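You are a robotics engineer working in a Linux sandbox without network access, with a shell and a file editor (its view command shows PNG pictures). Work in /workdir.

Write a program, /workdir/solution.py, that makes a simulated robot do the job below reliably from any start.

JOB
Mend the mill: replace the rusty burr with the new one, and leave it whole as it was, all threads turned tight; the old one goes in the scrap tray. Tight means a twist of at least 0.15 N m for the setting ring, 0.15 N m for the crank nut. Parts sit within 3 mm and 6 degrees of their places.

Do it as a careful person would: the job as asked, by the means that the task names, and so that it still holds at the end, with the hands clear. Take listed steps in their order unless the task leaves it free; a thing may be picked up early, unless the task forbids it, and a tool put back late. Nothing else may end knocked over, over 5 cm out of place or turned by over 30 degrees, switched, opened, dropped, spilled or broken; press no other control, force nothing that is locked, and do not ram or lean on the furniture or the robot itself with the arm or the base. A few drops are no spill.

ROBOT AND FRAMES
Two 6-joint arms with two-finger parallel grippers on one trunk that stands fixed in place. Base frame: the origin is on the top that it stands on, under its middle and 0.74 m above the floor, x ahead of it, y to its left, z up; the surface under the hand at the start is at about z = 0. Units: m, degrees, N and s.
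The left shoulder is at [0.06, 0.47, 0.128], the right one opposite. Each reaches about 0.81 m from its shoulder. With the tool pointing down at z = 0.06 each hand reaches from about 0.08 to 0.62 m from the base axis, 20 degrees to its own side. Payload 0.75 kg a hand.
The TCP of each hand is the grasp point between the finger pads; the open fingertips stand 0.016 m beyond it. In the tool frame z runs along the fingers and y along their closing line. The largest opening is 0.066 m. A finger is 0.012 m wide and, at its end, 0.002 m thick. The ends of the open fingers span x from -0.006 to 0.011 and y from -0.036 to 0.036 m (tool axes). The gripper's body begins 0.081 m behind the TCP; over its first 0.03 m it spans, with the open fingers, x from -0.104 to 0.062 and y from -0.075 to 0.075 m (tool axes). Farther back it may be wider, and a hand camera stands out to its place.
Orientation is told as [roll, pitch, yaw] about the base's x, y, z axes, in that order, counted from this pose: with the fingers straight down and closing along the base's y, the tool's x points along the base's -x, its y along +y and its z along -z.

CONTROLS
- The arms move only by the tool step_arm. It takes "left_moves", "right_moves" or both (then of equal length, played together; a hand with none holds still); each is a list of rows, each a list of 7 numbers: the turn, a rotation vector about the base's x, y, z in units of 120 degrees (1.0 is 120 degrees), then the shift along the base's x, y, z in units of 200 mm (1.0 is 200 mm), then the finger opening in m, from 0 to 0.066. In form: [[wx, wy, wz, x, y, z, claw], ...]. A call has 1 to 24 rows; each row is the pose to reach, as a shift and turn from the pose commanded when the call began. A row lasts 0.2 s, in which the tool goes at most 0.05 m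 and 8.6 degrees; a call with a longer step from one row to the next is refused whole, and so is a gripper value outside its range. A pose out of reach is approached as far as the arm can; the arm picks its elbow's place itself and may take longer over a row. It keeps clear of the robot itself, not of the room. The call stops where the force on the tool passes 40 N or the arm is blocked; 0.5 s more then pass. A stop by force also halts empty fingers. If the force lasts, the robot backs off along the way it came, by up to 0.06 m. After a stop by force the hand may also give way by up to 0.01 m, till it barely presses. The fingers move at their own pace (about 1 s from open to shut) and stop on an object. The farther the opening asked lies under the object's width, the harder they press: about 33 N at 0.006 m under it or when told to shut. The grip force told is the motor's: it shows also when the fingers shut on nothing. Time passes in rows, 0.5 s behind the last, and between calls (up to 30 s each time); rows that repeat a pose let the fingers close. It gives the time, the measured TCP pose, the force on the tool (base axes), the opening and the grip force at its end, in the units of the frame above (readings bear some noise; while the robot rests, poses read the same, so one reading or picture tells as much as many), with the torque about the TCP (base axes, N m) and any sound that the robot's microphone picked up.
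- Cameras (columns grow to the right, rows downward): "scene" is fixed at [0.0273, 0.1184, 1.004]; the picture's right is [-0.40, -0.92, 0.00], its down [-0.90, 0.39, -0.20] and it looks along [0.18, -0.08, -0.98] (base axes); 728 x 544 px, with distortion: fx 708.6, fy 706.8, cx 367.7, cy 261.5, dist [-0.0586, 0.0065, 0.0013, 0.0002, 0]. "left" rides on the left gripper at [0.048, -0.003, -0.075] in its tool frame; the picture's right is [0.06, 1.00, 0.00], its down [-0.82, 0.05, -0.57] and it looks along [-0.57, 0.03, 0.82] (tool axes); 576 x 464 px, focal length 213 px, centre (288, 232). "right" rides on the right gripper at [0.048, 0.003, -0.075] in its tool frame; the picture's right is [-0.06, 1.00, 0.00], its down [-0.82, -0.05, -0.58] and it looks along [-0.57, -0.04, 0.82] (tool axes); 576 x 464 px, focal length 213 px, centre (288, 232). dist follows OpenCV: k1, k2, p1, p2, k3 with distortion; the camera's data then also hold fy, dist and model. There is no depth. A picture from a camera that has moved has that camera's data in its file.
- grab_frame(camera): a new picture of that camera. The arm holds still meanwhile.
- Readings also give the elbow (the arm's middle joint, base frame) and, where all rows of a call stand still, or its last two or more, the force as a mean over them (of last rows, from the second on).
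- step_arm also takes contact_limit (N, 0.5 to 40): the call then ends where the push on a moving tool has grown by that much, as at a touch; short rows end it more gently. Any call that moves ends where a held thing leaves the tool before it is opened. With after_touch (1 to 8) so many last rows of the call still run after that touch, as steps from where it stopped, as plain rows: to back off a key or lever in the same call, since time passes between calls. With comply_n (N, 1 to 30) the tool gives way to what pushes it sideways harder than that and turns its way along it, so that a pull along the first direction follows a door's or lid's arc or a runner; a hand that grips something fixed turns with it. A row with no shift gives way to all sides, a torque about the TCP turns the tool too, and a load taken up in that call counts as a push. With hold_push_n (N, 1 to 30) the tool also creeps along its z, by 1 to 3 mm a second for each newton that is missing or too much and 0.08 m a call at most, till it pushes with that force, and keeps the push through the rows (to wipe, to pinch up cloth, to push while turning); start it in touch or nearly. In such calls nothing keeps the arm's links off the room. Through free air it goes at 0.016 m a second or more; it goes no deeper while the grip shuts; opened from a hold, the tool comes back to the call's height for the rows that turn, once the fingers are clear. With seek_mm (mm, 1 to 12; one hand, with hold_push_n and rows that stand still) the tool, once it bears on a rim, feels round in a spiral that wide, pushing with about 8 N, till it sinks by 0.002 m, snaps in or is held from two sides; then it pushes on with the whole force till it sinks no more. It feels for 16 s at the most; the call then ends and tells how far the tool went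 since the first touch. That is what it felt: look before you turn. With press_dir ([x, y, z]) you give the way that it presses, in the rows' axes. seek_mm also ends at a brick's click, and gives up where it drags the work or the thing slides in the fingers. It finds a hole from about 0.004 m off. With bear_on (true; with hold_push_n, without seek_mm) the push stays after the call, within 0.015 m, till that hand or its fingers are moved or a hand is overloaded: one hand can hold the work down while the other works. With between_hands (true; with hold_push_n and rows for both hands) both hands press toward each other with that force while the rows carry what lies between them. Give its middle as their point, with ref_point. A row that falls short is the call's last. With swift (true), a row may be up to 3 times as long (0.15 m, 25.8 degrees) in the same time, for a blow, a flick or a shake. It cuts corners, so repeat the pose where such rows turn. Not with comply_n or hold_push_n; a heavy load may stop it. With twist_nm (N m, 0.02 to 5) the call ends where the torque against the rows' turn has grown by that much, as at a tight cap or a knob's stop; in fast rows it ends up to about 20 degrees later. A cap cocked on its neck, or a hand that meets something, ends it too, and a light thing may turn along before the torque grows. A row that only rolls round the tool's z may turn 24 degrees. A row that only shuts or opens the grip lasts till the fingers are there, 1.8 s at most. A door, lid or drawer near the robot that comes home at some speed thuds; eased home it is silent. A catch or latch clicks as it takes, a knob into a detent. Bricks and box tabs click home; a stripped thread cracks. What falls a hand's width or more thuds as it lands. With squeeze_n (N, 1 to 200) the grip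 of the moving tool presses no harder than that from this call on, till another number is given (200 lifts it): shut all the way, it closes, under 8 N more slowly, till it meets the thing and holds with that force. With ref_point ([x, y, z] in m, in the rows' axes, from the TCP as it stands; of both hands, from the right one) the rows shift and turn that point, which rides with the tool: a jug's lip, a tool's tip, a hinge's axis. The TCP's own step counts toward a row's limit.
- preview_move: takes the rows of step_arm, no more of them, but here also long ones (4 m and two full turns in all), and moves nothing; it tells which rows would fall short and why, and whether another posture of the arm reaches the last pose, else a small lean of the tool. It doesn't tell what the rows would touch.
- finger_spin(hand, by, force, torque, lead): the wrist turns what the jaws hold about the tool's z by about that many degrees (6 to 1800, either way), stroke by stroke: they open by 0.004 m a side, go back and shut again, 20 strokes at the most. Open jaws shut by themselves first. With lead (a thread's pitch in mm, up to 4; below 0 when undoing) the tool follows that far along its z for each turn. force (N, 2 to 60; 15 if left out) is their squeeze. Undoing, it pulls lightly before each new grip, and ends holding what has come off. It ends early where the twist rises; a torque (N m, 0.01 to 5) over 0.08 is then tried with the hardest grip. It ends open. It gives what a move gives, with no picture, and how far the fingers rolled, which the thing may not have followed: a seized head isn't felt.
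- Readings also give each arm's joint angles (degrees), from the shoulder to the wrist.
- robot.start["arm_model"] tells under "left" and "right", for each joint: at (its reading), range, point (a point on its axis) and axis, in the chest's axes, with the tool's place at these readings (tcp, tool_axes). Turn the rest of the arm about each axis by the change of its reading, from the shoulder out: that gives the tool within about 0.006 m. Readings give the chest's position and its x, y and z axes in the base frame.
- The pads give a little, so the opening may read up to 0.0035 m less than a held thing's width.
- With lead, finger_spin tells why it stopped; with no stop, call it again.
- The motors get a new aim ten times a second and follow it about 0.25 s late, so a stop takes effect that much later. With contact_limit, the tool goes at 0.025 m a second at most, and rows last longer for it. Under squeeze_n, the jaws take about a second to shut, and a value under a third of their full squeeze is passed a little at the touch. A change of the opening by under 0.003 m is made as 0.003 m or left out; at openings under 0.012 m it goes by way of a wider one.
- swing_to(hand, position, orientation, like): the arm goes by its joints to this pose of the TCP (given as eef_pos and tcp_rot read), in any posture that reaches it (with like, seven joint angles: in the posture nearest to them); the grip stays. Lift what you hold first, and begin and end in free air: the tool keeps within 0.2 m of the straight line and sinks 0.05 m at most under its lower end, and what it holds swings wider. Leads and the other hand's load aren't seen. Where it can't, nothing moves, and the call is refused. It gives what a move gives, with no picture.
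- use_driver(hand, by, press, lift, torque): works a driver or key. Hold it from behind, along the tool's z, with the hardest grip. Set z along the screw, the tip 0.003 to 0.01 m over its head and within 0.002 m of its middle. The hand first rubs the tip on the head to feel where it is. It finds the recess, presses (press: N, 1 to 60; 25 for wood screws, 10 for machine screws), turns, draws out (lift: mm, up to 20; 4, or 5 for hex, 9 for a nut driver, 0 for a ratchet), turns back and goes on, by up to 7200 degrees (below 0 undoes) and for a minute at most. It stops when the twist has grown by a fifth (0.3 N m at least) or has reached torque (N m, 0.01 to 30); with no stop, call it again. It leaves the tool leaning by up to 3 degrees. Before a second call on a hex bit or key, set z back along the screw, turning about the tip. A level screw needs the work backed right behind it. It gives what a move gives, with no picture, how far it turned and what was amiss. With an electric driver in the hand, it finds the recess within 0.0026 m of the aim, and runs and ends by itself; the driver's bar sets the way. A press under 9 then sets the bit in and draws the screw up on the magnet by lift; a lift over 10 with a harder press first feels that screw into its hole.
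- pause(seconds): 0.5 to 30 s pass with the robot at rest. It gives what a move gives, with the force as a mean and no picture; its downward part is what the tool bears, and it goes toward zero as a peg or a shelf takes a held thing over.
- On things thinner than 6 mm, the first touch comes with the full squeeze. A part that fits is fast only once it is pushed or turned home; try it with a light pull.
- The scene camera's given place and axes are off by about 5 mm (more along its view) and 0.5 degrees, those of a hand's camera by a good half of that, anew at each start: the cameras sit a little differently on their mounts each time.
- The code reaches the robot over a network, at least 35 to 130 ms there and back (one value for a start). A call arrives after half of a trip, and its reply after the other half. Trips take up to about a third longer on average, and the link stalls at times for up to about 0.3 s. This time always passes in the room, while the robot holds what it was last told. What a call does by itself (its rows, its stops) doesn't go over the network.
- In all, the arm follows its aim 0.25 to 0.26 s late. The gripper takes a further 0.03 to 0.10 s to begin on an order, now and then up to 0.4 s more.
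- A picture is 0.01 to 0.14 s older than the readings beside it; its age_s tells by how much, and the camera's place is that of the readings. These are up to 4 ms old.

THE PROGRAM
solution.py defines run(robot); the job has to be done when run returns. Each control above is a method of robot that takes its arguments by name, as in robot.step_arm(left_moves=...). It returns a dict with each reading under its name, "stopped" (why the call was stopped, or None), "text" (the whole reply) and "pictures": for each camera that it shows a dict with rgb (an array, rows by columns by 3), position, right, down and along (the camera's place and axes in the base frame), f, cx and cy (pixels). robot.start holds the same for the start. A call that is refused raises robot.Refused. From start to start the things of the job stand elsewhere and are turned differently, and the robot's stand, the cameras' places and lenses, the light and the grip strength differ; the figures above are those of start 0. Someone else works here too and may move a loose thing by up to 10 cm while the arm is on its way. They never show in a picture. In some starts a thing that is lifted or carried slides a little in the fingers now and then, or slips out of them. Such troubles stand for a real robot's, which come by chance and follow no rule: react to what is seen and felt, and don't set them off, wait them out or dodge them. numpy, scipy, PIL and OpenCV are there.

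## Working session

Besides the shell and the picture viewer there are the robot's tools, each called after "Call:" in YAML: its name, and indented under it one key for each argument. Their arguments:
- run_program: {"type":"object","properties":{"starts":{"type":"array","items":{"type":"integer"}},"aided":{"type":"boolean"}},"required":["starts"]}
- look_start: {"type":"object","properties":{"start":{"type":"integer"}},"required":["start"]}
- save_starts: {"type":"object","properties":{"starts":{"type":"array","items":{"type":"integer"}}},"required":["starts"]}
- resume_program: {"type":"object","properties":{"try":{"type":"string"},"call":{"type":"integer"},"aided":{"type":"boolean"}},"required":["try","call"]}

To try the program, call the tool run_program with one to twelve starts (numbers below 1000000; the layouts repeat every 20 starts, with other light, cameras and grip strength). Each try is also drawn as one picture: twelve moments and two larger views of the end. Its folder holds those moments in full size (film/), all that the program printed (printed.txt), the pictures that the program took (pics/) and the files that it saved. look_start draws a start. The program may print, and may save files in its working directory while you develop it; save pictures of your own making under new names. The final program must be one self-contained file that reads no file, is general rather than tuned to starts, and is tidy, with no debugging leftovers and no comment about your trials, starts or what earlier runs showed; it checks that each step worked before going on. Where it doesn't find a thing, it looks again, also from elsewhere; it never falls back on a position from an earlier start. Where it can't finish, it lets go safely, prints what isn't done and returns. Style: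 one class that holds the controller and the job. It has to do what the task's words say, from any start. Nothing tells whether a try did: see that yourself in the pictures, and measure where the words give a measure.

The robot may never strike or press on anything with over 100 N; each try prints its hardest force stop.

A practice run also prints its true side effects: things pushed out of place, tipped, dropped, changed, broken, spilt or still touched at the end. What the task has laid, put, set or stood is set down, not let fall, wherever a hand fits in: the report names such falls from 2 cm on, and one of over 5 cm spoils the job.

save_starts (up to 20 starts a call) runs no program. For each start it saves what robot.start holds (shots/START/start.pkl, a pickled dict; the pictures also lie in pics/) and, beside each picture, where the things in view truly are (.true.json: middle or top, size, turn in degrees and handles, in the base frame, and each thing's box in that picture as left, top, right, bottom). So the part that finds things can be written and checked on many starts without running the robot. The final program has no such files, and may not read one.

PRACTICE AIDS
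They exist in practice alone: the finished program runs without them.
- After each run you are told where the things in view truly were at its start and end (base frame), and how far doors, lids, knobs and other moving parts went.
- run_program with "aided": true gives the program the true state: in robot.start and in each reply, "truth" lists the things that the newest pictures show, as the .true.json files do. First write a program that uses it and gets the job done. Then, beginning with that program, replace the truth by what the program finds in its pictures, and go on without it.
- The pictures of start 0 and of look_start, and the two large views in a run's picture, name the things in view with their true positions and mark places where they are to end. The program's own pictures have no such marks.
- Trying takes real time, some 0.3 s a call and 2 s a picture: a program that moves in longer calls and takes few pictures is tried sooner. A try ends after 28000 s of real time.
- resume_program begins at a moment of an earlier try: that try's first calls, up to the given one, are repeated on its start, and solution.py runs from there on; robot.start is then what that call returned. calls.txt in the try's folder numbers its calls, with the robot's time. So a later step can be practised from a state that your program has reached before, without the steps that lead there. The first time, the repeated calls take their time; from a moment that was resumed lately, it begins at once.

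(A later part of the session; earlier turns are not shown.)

View /workdir/v/a.png

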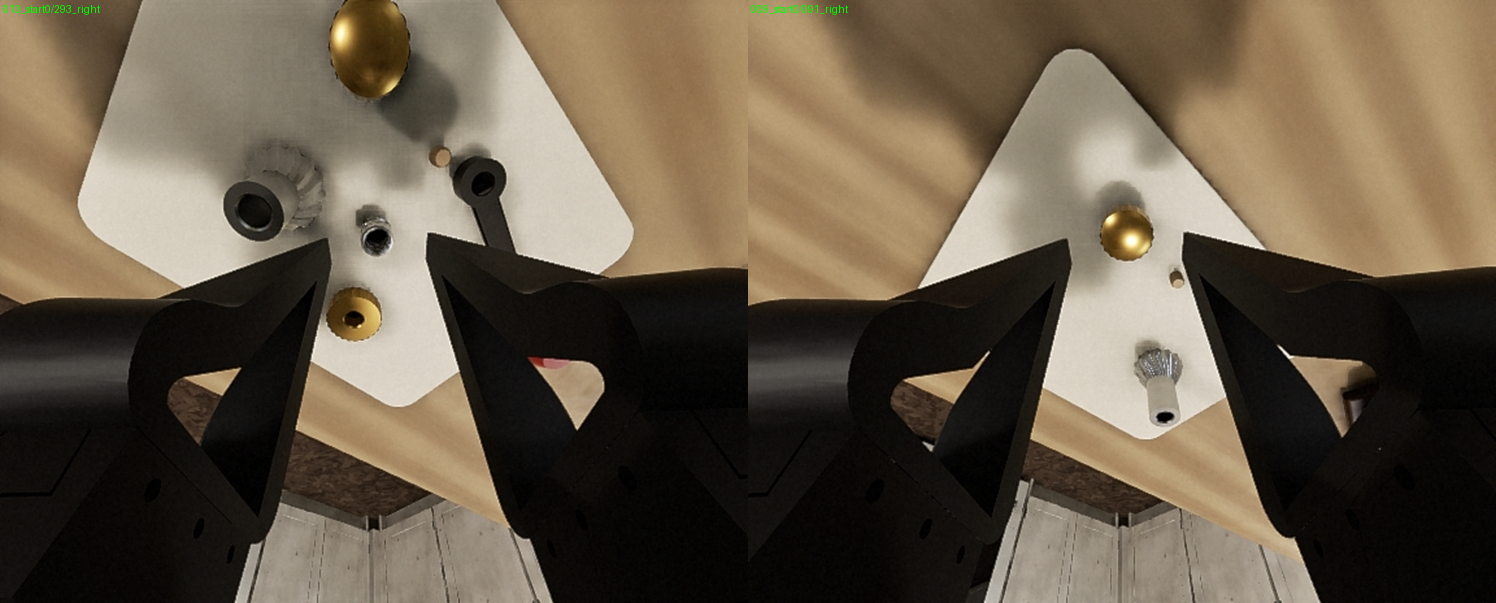

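```bash
cd /workdir && ls && ls dev runs && wc -l dev/*.py && cat dev/base.py
```

```text
dev
pics
runs
shots
solution.py
start0
v
dev:
a6.py
a7.py
a8.py
a9.py
base.py
e1.py
e10.py
e11.py
e12.py
e13.py
e14.py
e15.py
e16.py
e17.py
e18.py
e2.py
e3.py
e4.py
e5.py
e6.py
e7.py
e8.py
e9.py
fit.pkl
fit.py
fit2.pkl
fit2.py
kin.py
lg.sh
mont.py
plot.py
q.py
r1.py
z.py

runs:
002_start0
003_start0
003_start4
004_start0
004_start1
005_start0
006_start0
007_start0
007_start12
007_start3
007_start7
008_start0
009_start0
010_start0
011_start0
012_start0
013_start0
014_start0
014_start12
014_start3
014_start7
015_start0
016_start0
017_start0
018_start0
019_start0
   25 dev/a6.py
   15 dev/a7.py
   17 dev/a8.py
   13 dev/a9.py
  176 dev/base.py
   27 dev/e1.py
   17 dev/e10.py
   10 dev/e11.py
   27 dev/e12.py
   23 dev/e13.py
   26 dev/e14.py
   15 dev/e15.py
   19 dev/e16.py
   15 dev/e17.py
   22 dev/e18.py
   14 dev/e2.py
   16 dev/e3.py
   16 dev/e4.py
   22 dev/e5.py
   27 dev/e6.py
    9 dev/e7.py
   21 dev/e8.py
   21 dev/e9.py
  130 dev/fit.py
   28 dev/fit2.py
   54 dev/kin.py
   17 dev/mont.py
   17 dev/plot.py
    8 dev/q.py
   23 dev/r1.py
   12 dev/z.py
  882 total
import numpy as np, time, pickle
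from scipy.spatial.transform import Rotation as Rot
R0=np.diag([-1.,1.,-1.])
def rpy(r,p,y): return Rot.from_euler('xyz',[r,p,y],degrees=True).as_matrix()@R0
def to_rpy(R): return Rot.from_matrix(R@R0).as_euler('xyz',degrees=True)
class B:
    def __init__(s,robot):
        s.r=robot; s.last=robot.start; s.log=[]
        s.cmd={h:s.meas(h) for h in('left','right')}
        s.w={h:robot.start[h+'_width'] for h in('left','right')}
    def meas(s,h): return np.array(s.last[h+'_eef_pos']),rpy(*s.last[h+'_tcp_rot'])
    def show(s,h,tag=''):
        l=s.last
        print(tag,'t',l['t'],'pos',l[h+'_eef_pos'],'rot',l[h+'_tcp_rot'],'cmd',np.round(s.cmd[h][0],4),np.round(to_rpy(s.cmd[h][1]),1),'F',l[h+'_contact_force'],'T',l[h+'_torque'],'w',l[h+'_width'],l[h+'_grip_force'],'stop',l['stopped'])
    def call(s,name,**k):
        r=getattr(s.r,name)(**k)
        if 't' in r and 'left_eef_pos' in r: s.last=r
        return r
    def go(s,h,p=None,R=None,w=None,step=0.03,astep=7,hold=0,**k):
        p0,Ra=s.cmd[h]
        p=p0 if p is None else np.array(p,float); R=Ra if R is None else R
        if w is not None: s.w[h]=w
        rv=Rot.from_matrix(R@Ra.T).as_rotvec(degrees=True); d=p-p0
        n=max(1,int(np.ceil(max(np.linalg.norm(d)/step,np.linalg.norm(rv)/astep))))
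        done=0
        while done<n:
            m=min(24-hold,n-done)
            rows=[[*(rv*(i+1)/n/120),*(d*(i+1)/n/0.2),s.w[h]] for i in range(m)]
            done+=m
            if done==n: rows+= [rows[-1]]*hold
            r=s.call('step_arm',**{h+'_moves':[[float(x) for x in q] for q in rows]},**k)
            s.cmd[h]=(p0+d*done/n,Rot.from_rotvec(rv*done/n,degrees=True).as_matrix()@Ra)
            if r['stopped']: break
        return r
    def truth(s,name,r=None):
        r=r or s.last
        t=r['truth']
        t=t['things'] if isinstance(t,dict) else t
        return [x for x in t if x['name']==name and 'centre' in x][0]
    def snap(s,cam,tag=''):
        r=s.r.grab_frame(camera=cam); p=dict(r['pictures'][cam])
        s.log.append(dict(cam=cam,tag=tag,pic=p,read={k:v for k,v in s.last.items() if k not in('pictures','truth','text')},truth=r.get('truth'),cmd=dict(s.cmd)))
        return p
    def save(s):
        pickle.dump(s.log,open('log.pkl','wb'))
import cv2
np.set_printoptions(precision=2,suppress=True,linewidth=200,sign=" ")
J=[0,1,3,4,5,6]
class Kin:
    def __init__(s,start,h):
        m=start['arm_model'][h]; ch=np.array(start['chest position'])
        s.at=np.radians(m['at'])[J]; s.pt=np.array(m['point'])[J]+ch; s.ax=np.array(m['axis'])[J]; s.ax/=np.linalg.norm(s.ax,axis=1)[:,None]
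        s.p=np.array(m['tcp'])+ch; u,_,vt=np.linalg.svd(np.array(m['tool_axes']).T); s.R=u@vt
    def fk(s,q):
        R=np.eye(3);t=np.zeros(3);P=[];Ax=[]
        for i in range(6):
            P.append(R@s.pt[i]+t);Ax.append(R@s.ax[i])
            Q=cv2.Rodrigues(s.ax[i]*(q[i]-s.at[i]))[0]; t=t+R@(s.pt[i]-Q@s.pt[i]); R=R@Q
        return R@s.p+t,R@s.R,np.array(P),np.array(Ax)
    def jac(s,q):
        p,R,P,Ax=s.fk(q); return np.vstack([np.cross(Ax,p-P).T,Ax.T])
    def ik(s,p,R,q):
        for _ in range(20):
            a,b,_,_=s.fk(q); e=np.r_[p-a,Rot.from_matrix(R@b.T).as_rotvec()]
            q=q+np.linalg.solve(s.jac(q),e)
            if np.abs(e).max()<1e-7: break
        return q
    def grav(s,q):
        p,R,P,Ax=s.fk(q); com=[(P[1]+P[2])/2,(P[2]+P[4])/2,(P[4]+p)/2]; m=[.8,.75,.9]; first=[1,2,4]
        return np.array([sum(mm*np.cross(c-P[i],[0,0,-9.81])@Ax[i] for c,mm,f in zip(com,m,first) if f>=i) for i in range(6)])
def tail(): pass
_LOG=[]
def logto():
    import sys; sys.stdout=open('log.txt','w',buffering=1)
CAL0={'right':(np.radians([-1.23,-0.62,-0.17,2.27,0.94,-1.82]),np.radians([0,.03,.08,0,-.08,0])),'left':(np.radians([-0.42,-1.02,0.95,1.57,-0.43,-1.46]),np.radians([0,.04,-.14,0,.52,0]))}
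class C(B):
    def __init__(s,robot,start=None):
        B.__init__(s,robot); s.K={h:Kin(start or robot.start,h) for h in('left','right')}; s.cal=CAL0
        for h in s.K: s.cmd[h]=(s.cmd[h][0]+[0,0,.002],rpy(0,0,0))
    def q(s,h): return np.radians(s.last[h+'_joint angles'])[J]
    def dq(s,h,q): return s.cal[h][0]+s.cal[h][1]*s.K[h].grav(q)
    def true(s,h):
        K=s.K[h];q=s.q(h);p,R=s.meas(h);p0,Ra=K.fk(q)[:2];p1,Rb=K.fk(q+s.dq(h,q))[:2];D=Rb@Ra.T
        return p1+D@(p-p0),D@R
    def toread(s,h,p,R):
        K=s.K[h];q=s.q(h);pa,Ra=s.true(h); rv=Rot.from_matrix(R@Ra.T).as_rotvec()
        for t in np.linspace(0.1,1,10): q=K.ik(pa+(p-pa)*t,Rot.from_rotvec(rv*t).as_matrix()@Ra,q)
        return K.fk(q-s.dq(h,q))[:2]
    def tgo(s,h,p=None,R=None,**k):
        pa,Ra=s.true(h); p=pa if p is None else np.array(p,float); R=Ra if R is None else R
        a,b=s.toread(h,p,R); return s.go(h,a+[0,0,.003],b,**k)
    def dither(s,h,amps=(1.3,-1.1,.9,-.7,.5,-.3,0)):
        K=s.K[h];p0,Ra=s.cmd[h];q=K.ik(p0,Ra,s.q(h));rows=[]
        Jm=K.jac(q)
        for a in amps:
            d=Jm@(np.radians([.3,.8,.4,.5,.5,.5])*a); rows.append([*map(float,np.degrees(d[3:])/120),*map(float,d[:3]/.2),s.w[h]])
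        return s.call('step_arm',**{h+'_moves':rows})
    def fine(s,h,p,R,n=3,**k):
        s.tgo(h,p,R,**k)
        for i in range(n):
            s.dither(h); a,b=s.true(h); e=np.array(p)-a; er=Rot.from_matrix(R@b.T)
            print('  fine',e*1000,er.as_rotvec(degrees=True))
            if np.abs(e).max()<.0007 or i==n-1: break
            s.go(h,s.cmd[h][0]+e,er.as_matrix()@s.cmd[h][1])
    def tshow(s,h,tag=''):
        l=s.last;p,R=s.true(h)
        print(tag,'t',l['t'],'true',p*1000,to_rpy(R),'F',l[h+'_contact_force'],'T',l[h+'_torque'],'w',l[h+'_width'],l[h+'_grip_force'],'stop',l['stopped'],'|',s.extra())
    def extra(s): return [x for x in s.last['text'].split('\n') if not any(x.startswith(k) for k in('t:','left_','right_','chest','left joints','right joints'))]
    def things(s,*names):
        t=s.log[-1]['truth']
        for x in t:
            if any(n in x['name'] for n in names): print('    ',x['name'],x.get('centre'),x.get('size'),x.get('yaw'),x.get('tilt'),x.get('foot_top_z'))
    def sync(s,h):
        p,R=s.meas(h); s.cmd[h]=(p,R)
def _roll(s,h,deg,step=22,hold=1,**k):
    # deg>0: counter-clockwise from above
    p,R=s.cmd[h]; ax=-R[:,2]; n=int(np.ceil(abs(deg)/step))
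    rows=[[*map(float,ax*deg*(i+1)/n/120),0,0,0,s.w[h]] for i in range(n)]
    r=s.call('step_arm',**{h+'_moves':rows+rows[-1:]*hold},**k)
    s.cmd[h]=(p,Rot.from_rotvec(ax*deg,degrees=True).as_matrix()@R); return r
def _grip(s,h,w,**k):
    s.w[h]=w; return s.call('step_arm',**{h+'_moves':[[0,0,0,0,0,0,w]]},**k)
def _peek(s,*names,cam='left'):
    r=s.r.grab_frame(camera=cam)
    for x in r['truth']:
        if any(n in x['name'] for n in names): print('    ',x['name'],x.get('centre'),x.get('yaw'),x.get('tilt'),x.get('foot_top_z'),end=';')
    print()
    return r['truth']
def _servo(s,h,p,R,tol=.0006,n=12,ztol=.0015):
    for i in range(n):
        a,b=s.true(h); e=np.array(p)-a; er=Rot.from_matrix(R@b.T).as_rotvec()
        if np.abs(e[:2]).max()<tol and abs(e[2])<ztol and np.abs(er).max()<.012: break
        s.go(h,s.cmd[h][0]+e*.8,Rot.from_rotvec(er*.6).as_matrix()@s.cmd[h][1],hold=1)
    print('  servo',i,e*1000,np.degrees(er))
B.roll=_roll;B.grip=_grip;C.roll=_roll;C.grip=_grip;C.peek=_peek;C.servo=_servo
def resume(robot,run=None,start=0,cal=None):
    logto()
    st=pickle.load(open(f'/workdir/shots/{start}/start.pkl','rb'))
    b=C(robot,st); b.hist=[]
    for hh in('left','right'): p,R=b.meas(hh); b.cmd[hh]=(p+[0,0,.005],R)
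    if run:
        H=pickle.load(open(f'/workdir/runs/{run}/hist.pkl','rb')); t=robot.start.get('t')
        b.hist=[x for x in H if t is None or x[0]<=t+.05]; _,b.cmd,b.w,last=b.hist[-1]; b.cmd=dict(b.cmd); b.w=dict(b.w)
    return b
def _mark(s,tag=''):
    r=s.call('step_arm',right_moves=[[0,0,0,0,0,0,s.w['right']]]); s.hist.append((r['t'],dict(s.cmd),dict(s.w),None)); print('MARK',tag,r['t'])
    pickle.dump(s.hist,open('hist.pkl','wb')); s.save()
def _look(s,h,target,dist,yaw,tilt=0,tag=''):
    R=rpy(0,tilt,yaw); s.tgo(h,np.array(target)-R[:,2]*dist,R); return s.snap(h,tag)
C.mark=_mark;C.look=_look
def azim(h,p): return np.degrees(np.arctan2(p[1]-(.47 if h=='left' else -.47),p[0]-.06))
SAG=np.radians([0,-.14,-.15,0,-.5,0])
def _cmdfor(s,h,p,R):
    K=s.K[h];q=s.q(h);pa,Ra=s.true(h); rv=Rot.from_matrix(R@Ra.T).as_rotvec()
    for t in np.linspace(0.1,1,10): q=K.ik(pa+(p-pa)*t,Rot.from_rotvec(rv*t).as_matrix()@Ra,q)
    return K.fk(q-s.dq(h,q)+SAG*K.grav(q))[:2]
def _tgo(s,h,p=None,R=None,**k):
    pa,Ra=s.true(h); p=pa if p is None else np.array(p,float); R=Ra if R is None else R
    return s.go(h,*s.cmdfor(h,p,R),**k)
def _wiggle(s,h,amp=1.):
    K=s.K[h];Jm=K.jac(s.q(h));rows=[]
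    for a in (1,-1,.7,-.7,.4,-.4,0):
        d=Jm@(np.radians([.25,0,0,.4,.4,2])*a*amp); rows.append([*map(float,np.degrees(d[3:])/120),*map(float,d[:3]/.2),s.w[h]])
    return s.call('step_arm',**{h+'_moves':rows})
def _aim(s,h,p,R,n=4,tol=.0006):
    p=np.array(p,float); bias=np.zeros(3)
    for i in range(n):
        s.tgo(h,p+bias,R); s.wiggle(h); a,b=s.true(h); e=p-a
        print('   aim',e*1000,Rot.from_matrix(R@b.T).as_rotvec(degrees=True))
        if np.hypot(*e[:2])<tol: break
        bias[:2]+=e[:2]*.7
    return bias
def _resync(s,h):
    p,R=s.meas(h); p=p+[0,0,.012]; s.call('swing_to',hand=h,position=p.tolist(),orientation=to_rpy(R).tolist(),like=s.last[h+'_joint angles']); s.cmd[h]=(p,R)
C.cmdfor=_cmdfor;C.tgo=_tgo;C.wiggle=_wiggle;C.aim=_aim;C.resync=_resync
def T(t,name): return [x for x in t if x['name']==name and 'centre' in x][0]
```

```bash
cd /workdir && cat dev/fit.py && cat dev/kin.py && nproc && free -g
```

```text
import numpy as np, cv2, pickle, sys
from scipy.spatial.transform import Rotation as Rot
from scipy.optimize import least_squares
from scipy.ndimage import map_coordinates
sys.path.insert(0,'/workdir/dev')
from base import *
def camof(p):
    R=np.array([p['right'],p['down'],p['along']]).T; u,_,vt=np.linalg.svd(R)
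    return np.array(p['position']),u@vt
def proj(P,c,R,p):
    q=(P-c)@R; x=q[...,0]/q[...,2]; y=q[...,1]/q[...,2]
    if 'dist' in p:
        k1,k2,p1,p2,k3=p['dist']; r2=x*x+y*y; g=1+k1*r2+k2*r2*r2+k3*r2**3
        x,y=x*g+2*p1*x*y+p2*(r2+2*x*x),y*g+p1*(r2+2*y*y)+2*p2*x*y
    return np.stack([p['f']*x+p['cx']-.5,p.get('fy',p['f'])*y+p['cy']-.5],-1)
A=np.linspace(0,2*np.pi,48,endpoint=False)
def box(a,z0,z1): return np.array([[sx*a,sy*a,z] for sx in(-1,1) for sy in(-1,1) for z in(z0,z1)])
def lathe(prof,x=0): return np.concatenate([np.c_[x+r*np.cos(A),r*np.sin(A),np.full(len(A),z)] for r,z in prof])
G=dict(zb0=0.0008,zb=0.010,ab=0.05,at=0.056,zt0=0.061,zt=0.068,ri=0.044,ro=0.047,zr=0.098,rn=0.012,zn0=0.160,zn1=0.168,rr=0.015,kx=0.082,kr=0.012,kz=0.166,ab0=0.06)
def parts(g):
    return dict(base=box(g['ab0'],g['zb0'],g['zb']),body=box(g['ab'],g['zb'],g['zt0']),top=box(g['at'],g['zt0'],g['zt']),
      bowl=lathe([(g['ro'],g['zr']),(0.036,0.082),(0.025,0.07)]),inner=lathe([(g['ri'],g['zr'])]),
      burr=lathe([(.0095,.09),(.0095,.112),(.008,.127)]),
      ring=lathe([(g['rr'],.127),(g['rr'],.137)]),hub=lathe([(.009,.137),(.009,.16)]),
      nut=lathe([(g['rn'],g['zn0']),(g['rn'],g['zn1']),(0.008,g['zn1']+.0025),(0.001,.172)]),
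      arm=np.array([[x,y,z] for x in(0,.09) for y in(-.006,.006) for z in(.144,.149)]),
      knob=lathe([(.006,.149),(g['kr'],g['kz']-.002),(g['kr'],g['kz']+.002),(.006,.177)],g['kx']))
OCC=dict(base=['body','top','bowl','ring','nut','arm','knob','hub'],body=['top','bowl','base'],top=['bowl','ring','nut','arm','knob','hub','body','base'],bowl=['ring','nut','arm','knob','hub','burr','top','base'],inner=['ring','nut','arm','knob','hub','burr'],ring=['nut','hub','arm'],nut=['ring','knob'])
POL=dict(base=1,body=1,top=1,bowl=1,inner=1,ring=0,nut=0)
def samples(PP,c,R,p,names):
    uv={k:proj(v,c,R,p).astype(np.float32) for k,v in PP.items()}
    hull={k:cv2.convexHull(v,returnPoints=False)[:,0] for k,v in uv.items()}
    out=[]
    for k in names:
        h=hull[k]; a=uv[k][h]; b=np.roll(a,-1,0); L=np.linalg.norm(b-a,axis=1); cum=np.r_[0,np.cumsum(L)]
        for s in np.arange(1,cum[-1],2.5):
            i=np.searchsorted(cum,s)-1; t=(s-cum[i])/L[i]
            if k in('base','top','body') and (min(t,1-t)*L[i]<3): continue
            d=(b[i]-a[i])/L[i]; n=np.array([d[1],-d[0]])
            x=proj(PP[k][h[i]]*(1-t)+PP[k][h[(i+1)%len(h)]]*t,c,R,p)
            if any(cv2.pointPolygonTest(uv[o][hull[o]],(float(x[0]),float(x[1])),True)>(0 if k in('base','top','body') and o in('base','top','body') else -2.5) for o in OCC[k]): continue
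            if k=='bowl' and max(h[i],h[(i+1)%len(h)])>=48: continue
            out.append((k,h[i],h[(i+1)%len(h)],t,x,n))
    return out
def fingers(p):
    g=cv2.GaussianBlur(p['rgb'].astype(np.float32),(0,0),1)
    m=np.zeros(g.shape[:2],np.uint8)
    cv2.fillPoly(m,[np.array([[0,190],[150,190],[222,172],[230,205],[150,464],[0,464]]),np.array([[576,190],[430,185],[355,168],[352,205],[430,464],[576,464]])],1)
    return m
def search(img,S,rng):
    x=np.array([s[4] for s in S]);n=np.array([s[5] for s in S]); ts=np.arange(-rng-1,rng+1.01,.25)
    tn=np.c_[-n[:,1],n[:,0]]
    pr=0
    for o in(-1,0,1):
        P=x[:,None]+ts[None,:,None]*n[:,None]+o*tn[:,None]
        pr=pr+np.stack([map_coordinates(img[...,ch],[P[...,1],P[...,0]],order=1,mode='nearest') for ch in range(3)],-1)/3
    d=pr[:,6:]-pr[:,:-6]; tt=ts[3:-3]
    pol=np.array([POL[s[0]] for s in S]); inner=np.array([s[0]=='inner' for s in S])
    mag=np.where(pol[:,None]==1,d.mean(-1),np.linalg.norm(d,axis=-1)/1.7)
    mag=np.where(inner[:,None],mag*60/(pr[:,:-6].mean(-1)+15),mag)
    mag=mag*np.exp(-.5*(tt/(rng*1.0))**2)**.5
    i=np.clip(mag.argmax(1),2,len(tt)-3); r=np.arange(len(S))
    a,b,c=mag[r,i-2],mag[r,i],mag[r,i+2]
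    off=tt[i]+np.clip(.5*(a-c)/np.minimum(a-2*b+c,-1e-6),-1,1)*.5
    return x+off[:,None]*n,n,b
def pts(PP,S): return np.array([PP[k][i]*(1-t)+PP[k][j]*t for k,i,j,t,_,_ in S])
def move(c,R,x): return c+x[:3],Rot.from_rotvec(x[3:]).as_matrix()@R
NAMES=['base','body','top','bowl','inner','ring','nut']
def measure(g,c,R,p,rng,mask):
    PP=parts(g); S=samples(PP,c,R,p,NAMES)
    H,W=p['rgb'].shape[:2]
    S=[s for s in S if 3<s[4][0]<W-4 and 3<s[4][1]<H-4 and not mask[int(s[4][1]),int(s[4][0])]]
    y,n,m=search(p['rgb'].astype(np.float32),S,rng); ok=m>7
    return [s for s,o in zip(S,ok) if o],y[ok],n[ok]
def coarse(g,c,R,p,mask):
    S=samples(parts(g),c,R,p,['base','top','inner','bowl']); im=np.log(cv2.GaussianBlur(p['rgb'].astype(np.float32).mean(2),(0,0),2)+15)
    gx=cv2.Sobel(im,-1,1,0)/8;gy=cv2.Sobel(im,-1,0,1)/8; nr=np.hypot(gx,gy)+.03; gx,gy=gx/nr*(1-mask),gy/nr*(1-mask)
    gx,gy=np.pad(gx,300),np.pad(gy,300); sc=0;r=45
    for s in S:
        u,v=np.round(s[4]).astype(int)+300
        sc=sc+gx[v-r:v+r+1,u-r:u+r+1]*s[5][0]+gy[v-r:v+r+1,u-r:u+r+1]*s[5][1]
    dv,du=np.array(np.unravel_index(sc.argmax(),sc.shape))-r
    P=pts(parts(g),S); x=np.array([s[4] for s in S])+[du,dv]
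    f=lambda z:np.r_[(proj(P,*move(c,R,z),p)-x).ravel()/20,z[:3]/.01,z[3:]/.06]
    return move(c,R,least_squares(f,np.zeros(6)).x)
def refine(g,c,R,p,mask,rngs=(8,5,3,2,2)):
    for rng in rngs:
        S,y,n=measure(g,c,R,p,rng,mask); P=pts(parts(g),S)
        f=lambda z:np.r_[((proj(P,*move(c,R,z),p)-y)*n).sum(1),z[:3]/.01,z[3:]/.06]
        o=least_squares(f,np.zeros(6),loss='cauchy',f_scale=rng/4,x_scale=[.001]*3+[.005]*3); c,R=move(c,R,o.x)
    return c,R,np.median(np.abs(o.fun[:-6])),len(S)
def draw(g,c,R,p,sz=450):
    PP=parts(g); S=samples(PP,c,R,p,NAMES); x=np.array([s[4] for s in S]); m=(x.min(0)+x.max(0))/2; r=(x.max(0)-x.min(0)).max()*.55; k=sz/2/r
    M=np.array([[k,0,sz/2-k*m[0]],[0,k,sz/2-k*m[1]]]); im=cv2.warpAffine((255*(p['rgb']/255.)**.6).astype(np.uint8),M,(sz,sz),flags=cv2.INTER_CUBIC)
    for q in x: cv2.circle(im,tuple(int(16*v) for v in M@[*q,1]),16,(0,255,0),-1,cv2.LINE_AA,4)
    return im
def load(run):
    L=pickle.load(open(f'/workdir/runs/{run}/log.pkl','rb'))
    for e in L:
        t=e['truth']; t=t['things'] if isinstance(t,dict) else t
        for b in t:
            if b['name']=='spice mill box': T=np.array([*b['centre'][:2],0]),Rot.from_euler('z',b['yaw'],degrees=True).as_matrix()
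        e['T']=T; c,R=camof(e['pic']); e['c0'],e['R0']=T[1].T@(c-T[0]),T[1].T@R; e['run']=run
    return L
def mont(ims,cols,out):
    while len(ims)%cols: ims.append(ims[0]*0)
    cv2.imwrite(out,np.vstack([np.hstack(ims[i:i+cols]) for i in range(0,len(ims),cols)])[...,::-1])
if __name__=='__main__':
    L=load('003_start0')+load('003_start4'); g=dict(G)
    for e in L:
        e['mask']=fingers(e['pic']); e['c'],e['R']=coarse(g,e['c0'],e['R0'],e['pic'],e['mask'])
    free=['ab0','zb','ab','at','zt0','zt','ri','ro','zr','rn','zn0','zn1','rr']
    for it,rng in enumerate([6,5,4,3,2,2,2]):
        for e in L: e['c'],e['R'],e['res'],e['n']=refine(g,e['c'],e['R'],e['pic'],e['mask'],(8,5,rng) if it<3 else (rng,))
        H=np.eye(len(free))/.003**2;gr=np.zeros(len(free)); 
        for e in L:
            if e['res']>(2 if it<3 else .5): continue
            S,y,n=measure(g,e['c'],e['R'],e['pic'],rng,e['mask'])
            def f(z):
                gg=dict(g)
                for k,v in zip(free,z[6:]): gg[k]+=v
                return ((proj(pts(parts(gg),S),*move(e['c'],e['R'],z[:6]),e['pic'])-y)*n).sum(1)
            N=6+len(free); r=f(np.zeros(N)); J=np.stack([(f(np.eye(N)[i]*1e-5)-r)/1e-5 for i in range(N)],1)
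            w=1/(1+(r/(rng/3))**2); HH=J.T@(J*w[:,None]); bb=J.T@(w*r); K=HH[6:,:6]@np.linalg.inv(HH[:6,:6])
            H+=HH[6:,6:]-K@HH[:6,6:]; gr+=bb[6:]-K@bb[:6]
        for k,v in zip(free,-np.linalg.solve(H,gr)): g[k]+=v
        print({k:round(float(g[k])*1000,2) for k in free},np.median([e['res'] for e in L]))
    print(np.round([e['res'] for e in L],2))
    pickle.dump((g,L),open('/workdir/dev/fit.pkl','wb'))
    mont([draw(g,e['c'],e['R'],e['pic']) for e in L[1::9]],4,'/workdir/v/a.png')
from fit import *
np.set_printoptions(precision=2,suppress=True,linewidth=200,sign=' ')
J=[0,1,3,4,5,6]
class Kin:
    def __init__(s,start,h):
        m=start['arm_model'][h]; ch=np.array(start['chest position'])
        s.at=np.radians(m['at'])[J]; s.pt=np.array(m['point'])[J]+ch; s.ax=np.array(m['axis'])[J]; s.ax/=np.linalg.norm(s.ax,axis=1)[:,None]
        s.p=np.array(m['tcp'])+ch; u,_,vt=np.linalg.svd(np.array(m['tool_axes']).T); s.R=u@vt
    def fk(s,q):
        R=np.eye(3);t=np.zeros(3);P=[];Ax=[]
        for i in range(6):
            P.append(R@s.pt[i]+t);Ax.append(R@s.ax[i])
            Q=cv2.Rodrigues(s.ax[i]*(q[i]-s.at[i]))[0]; t=t+R@(s.pt[i]-Q@s.pt[i]); R=R@Q
        return R@s.p+t,R@s.R,np.array(P),np.array(Ax)
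    def jac(s,q):
        p,R,P,Ax=s.fk(q); return np.vstack([np.cross(Ax,p-P).T,Ax.T])
    def ik(s,p,R,q):
        for _ in range(20):
            a,b,_,_=s.fk(q); e=np.r_[p-a,Rot.from_matrix(R@b.T).as_rotvec()]
            q=q+np.linalg.solve(s.jac(q),e)
            if np.abs(e).max()<1e-7: break
        return q
    def grav(s,q):
        p,R,P,Ax=s.fk(q); com=[(P[1]+P[2])/2,(P[2]+P[4])/2,(P[4]+p)/2]; m=[.8,.75,.9]; first=[1,2,4]
        return np.array([sum(mm*np.cross(c-P[i],[0,0,-9.81])@Ax[i] for c,mm,f in zip(com,m,first) if f>=i) for i in range(6)])
if __name__=='__main__':
  for s in (0,4,7,13):
    st=pickle.load(open(f'/workdir/shots/{s}/start.pkl','rb')); print(s,st['chest position'],st['arm_model']['right']['point'][1],st['arm_model']['left']['point'][1],st['right_eef_pos'],st['left_eef_pos'],st['pictures']['right']['f'],st['pictures']['left']['f'])
  g,L=pickle.load(open('/workdir/dev/fit2.pkl','rb'))
  for s in (0,4):
    st=pickle.load(open(f'/workdir/shots/{s}/start.pkl','rb'))
    for h in('right','left'):
        K=Kin(st,h); E=[e for e in L if e['cam']==h and e['run'].endswith(str(s)) and e['res']<.3]
        for e in E:
            r=e['read']; e['q']=np.radians(r[h+'_joint angles'])[J]; e['tau']=K.grav(e['q'])
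        print('fk err',np.abs([K.fk(e['q'])[0]-e['read'][h+'_eef_pos'] for e in E]).max(0)*1000)
        def res(x,pr=True):
            out=[]
            for e in E:
                dq=x[:6]+np.r_[0,x[6],x[7],0,x[8],0]*e['tau']
                p0,Ra=K.fk(e['q'])[:2];p1,Rb=K.fk(e['q']+dq)[:2]; D=Rb@Ra.T
                c0,Rc=camof(e['pic']); c=p1+D@(c0-p0); Rc=D@Rc
                c=c+Rb@x[9:12]; Rc=Rc@Rot.from_rotvec(x[12:15]).as_matrix()
                T=e['T']; Rm=Rot.from_euler('z',x[17]).as_matrix()@T[1]; tm=T[0]+[x[15],x[16],0]
                cm=(e['c']-[0,0,.132])*(1+x[18])+[0,0,.132]
                dR=Rot.from_matrix(Rm@e['R']@Rc.T).as_rotvec(); dc=Rm@cm+tm-c
                dc=dc+np.cross(dR,tm+[0,0,.15]-c)
                out.append(np.r_[dc/.0003,dR/.002])
            out=np.array(out)
            return np.r_[out.ravel(),x[:6]/.03,x[6:9]/.01,x[9:12]/.003,x[12:15]/.005,x[15:17]/.0003,x[17]/.005,x[18]/.03] if pr else out
        o=least_squares(res,np.zeros(19),x_scale=.003); x=o.x
        print(s,h,'dq',np.degrees(x[:6]),'comp',np.degrees(x[6:9]),'mount',x[9:12]*1000,np.degrees(x[12:15]),'mill',x[15:17]*1000,np.degrees(x[17]).round(2),'scale',x[18].round(4))
        r=res(x,False); print('   rms mm',r[:,:3].std(0)*.3,'deg',np.degrees(r[:,3:].std(0)*.002), 'tau',E[1]['tau'])
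        if s==0 and h=='right': print(np.c_[r[:,:3]*.3,np.degrees(r[:,3:]*.002)])
2
               total        used        free      shared  buff/cache   available
Mem:               3           0           3           0           0           3
Swap:              0           0           0
```

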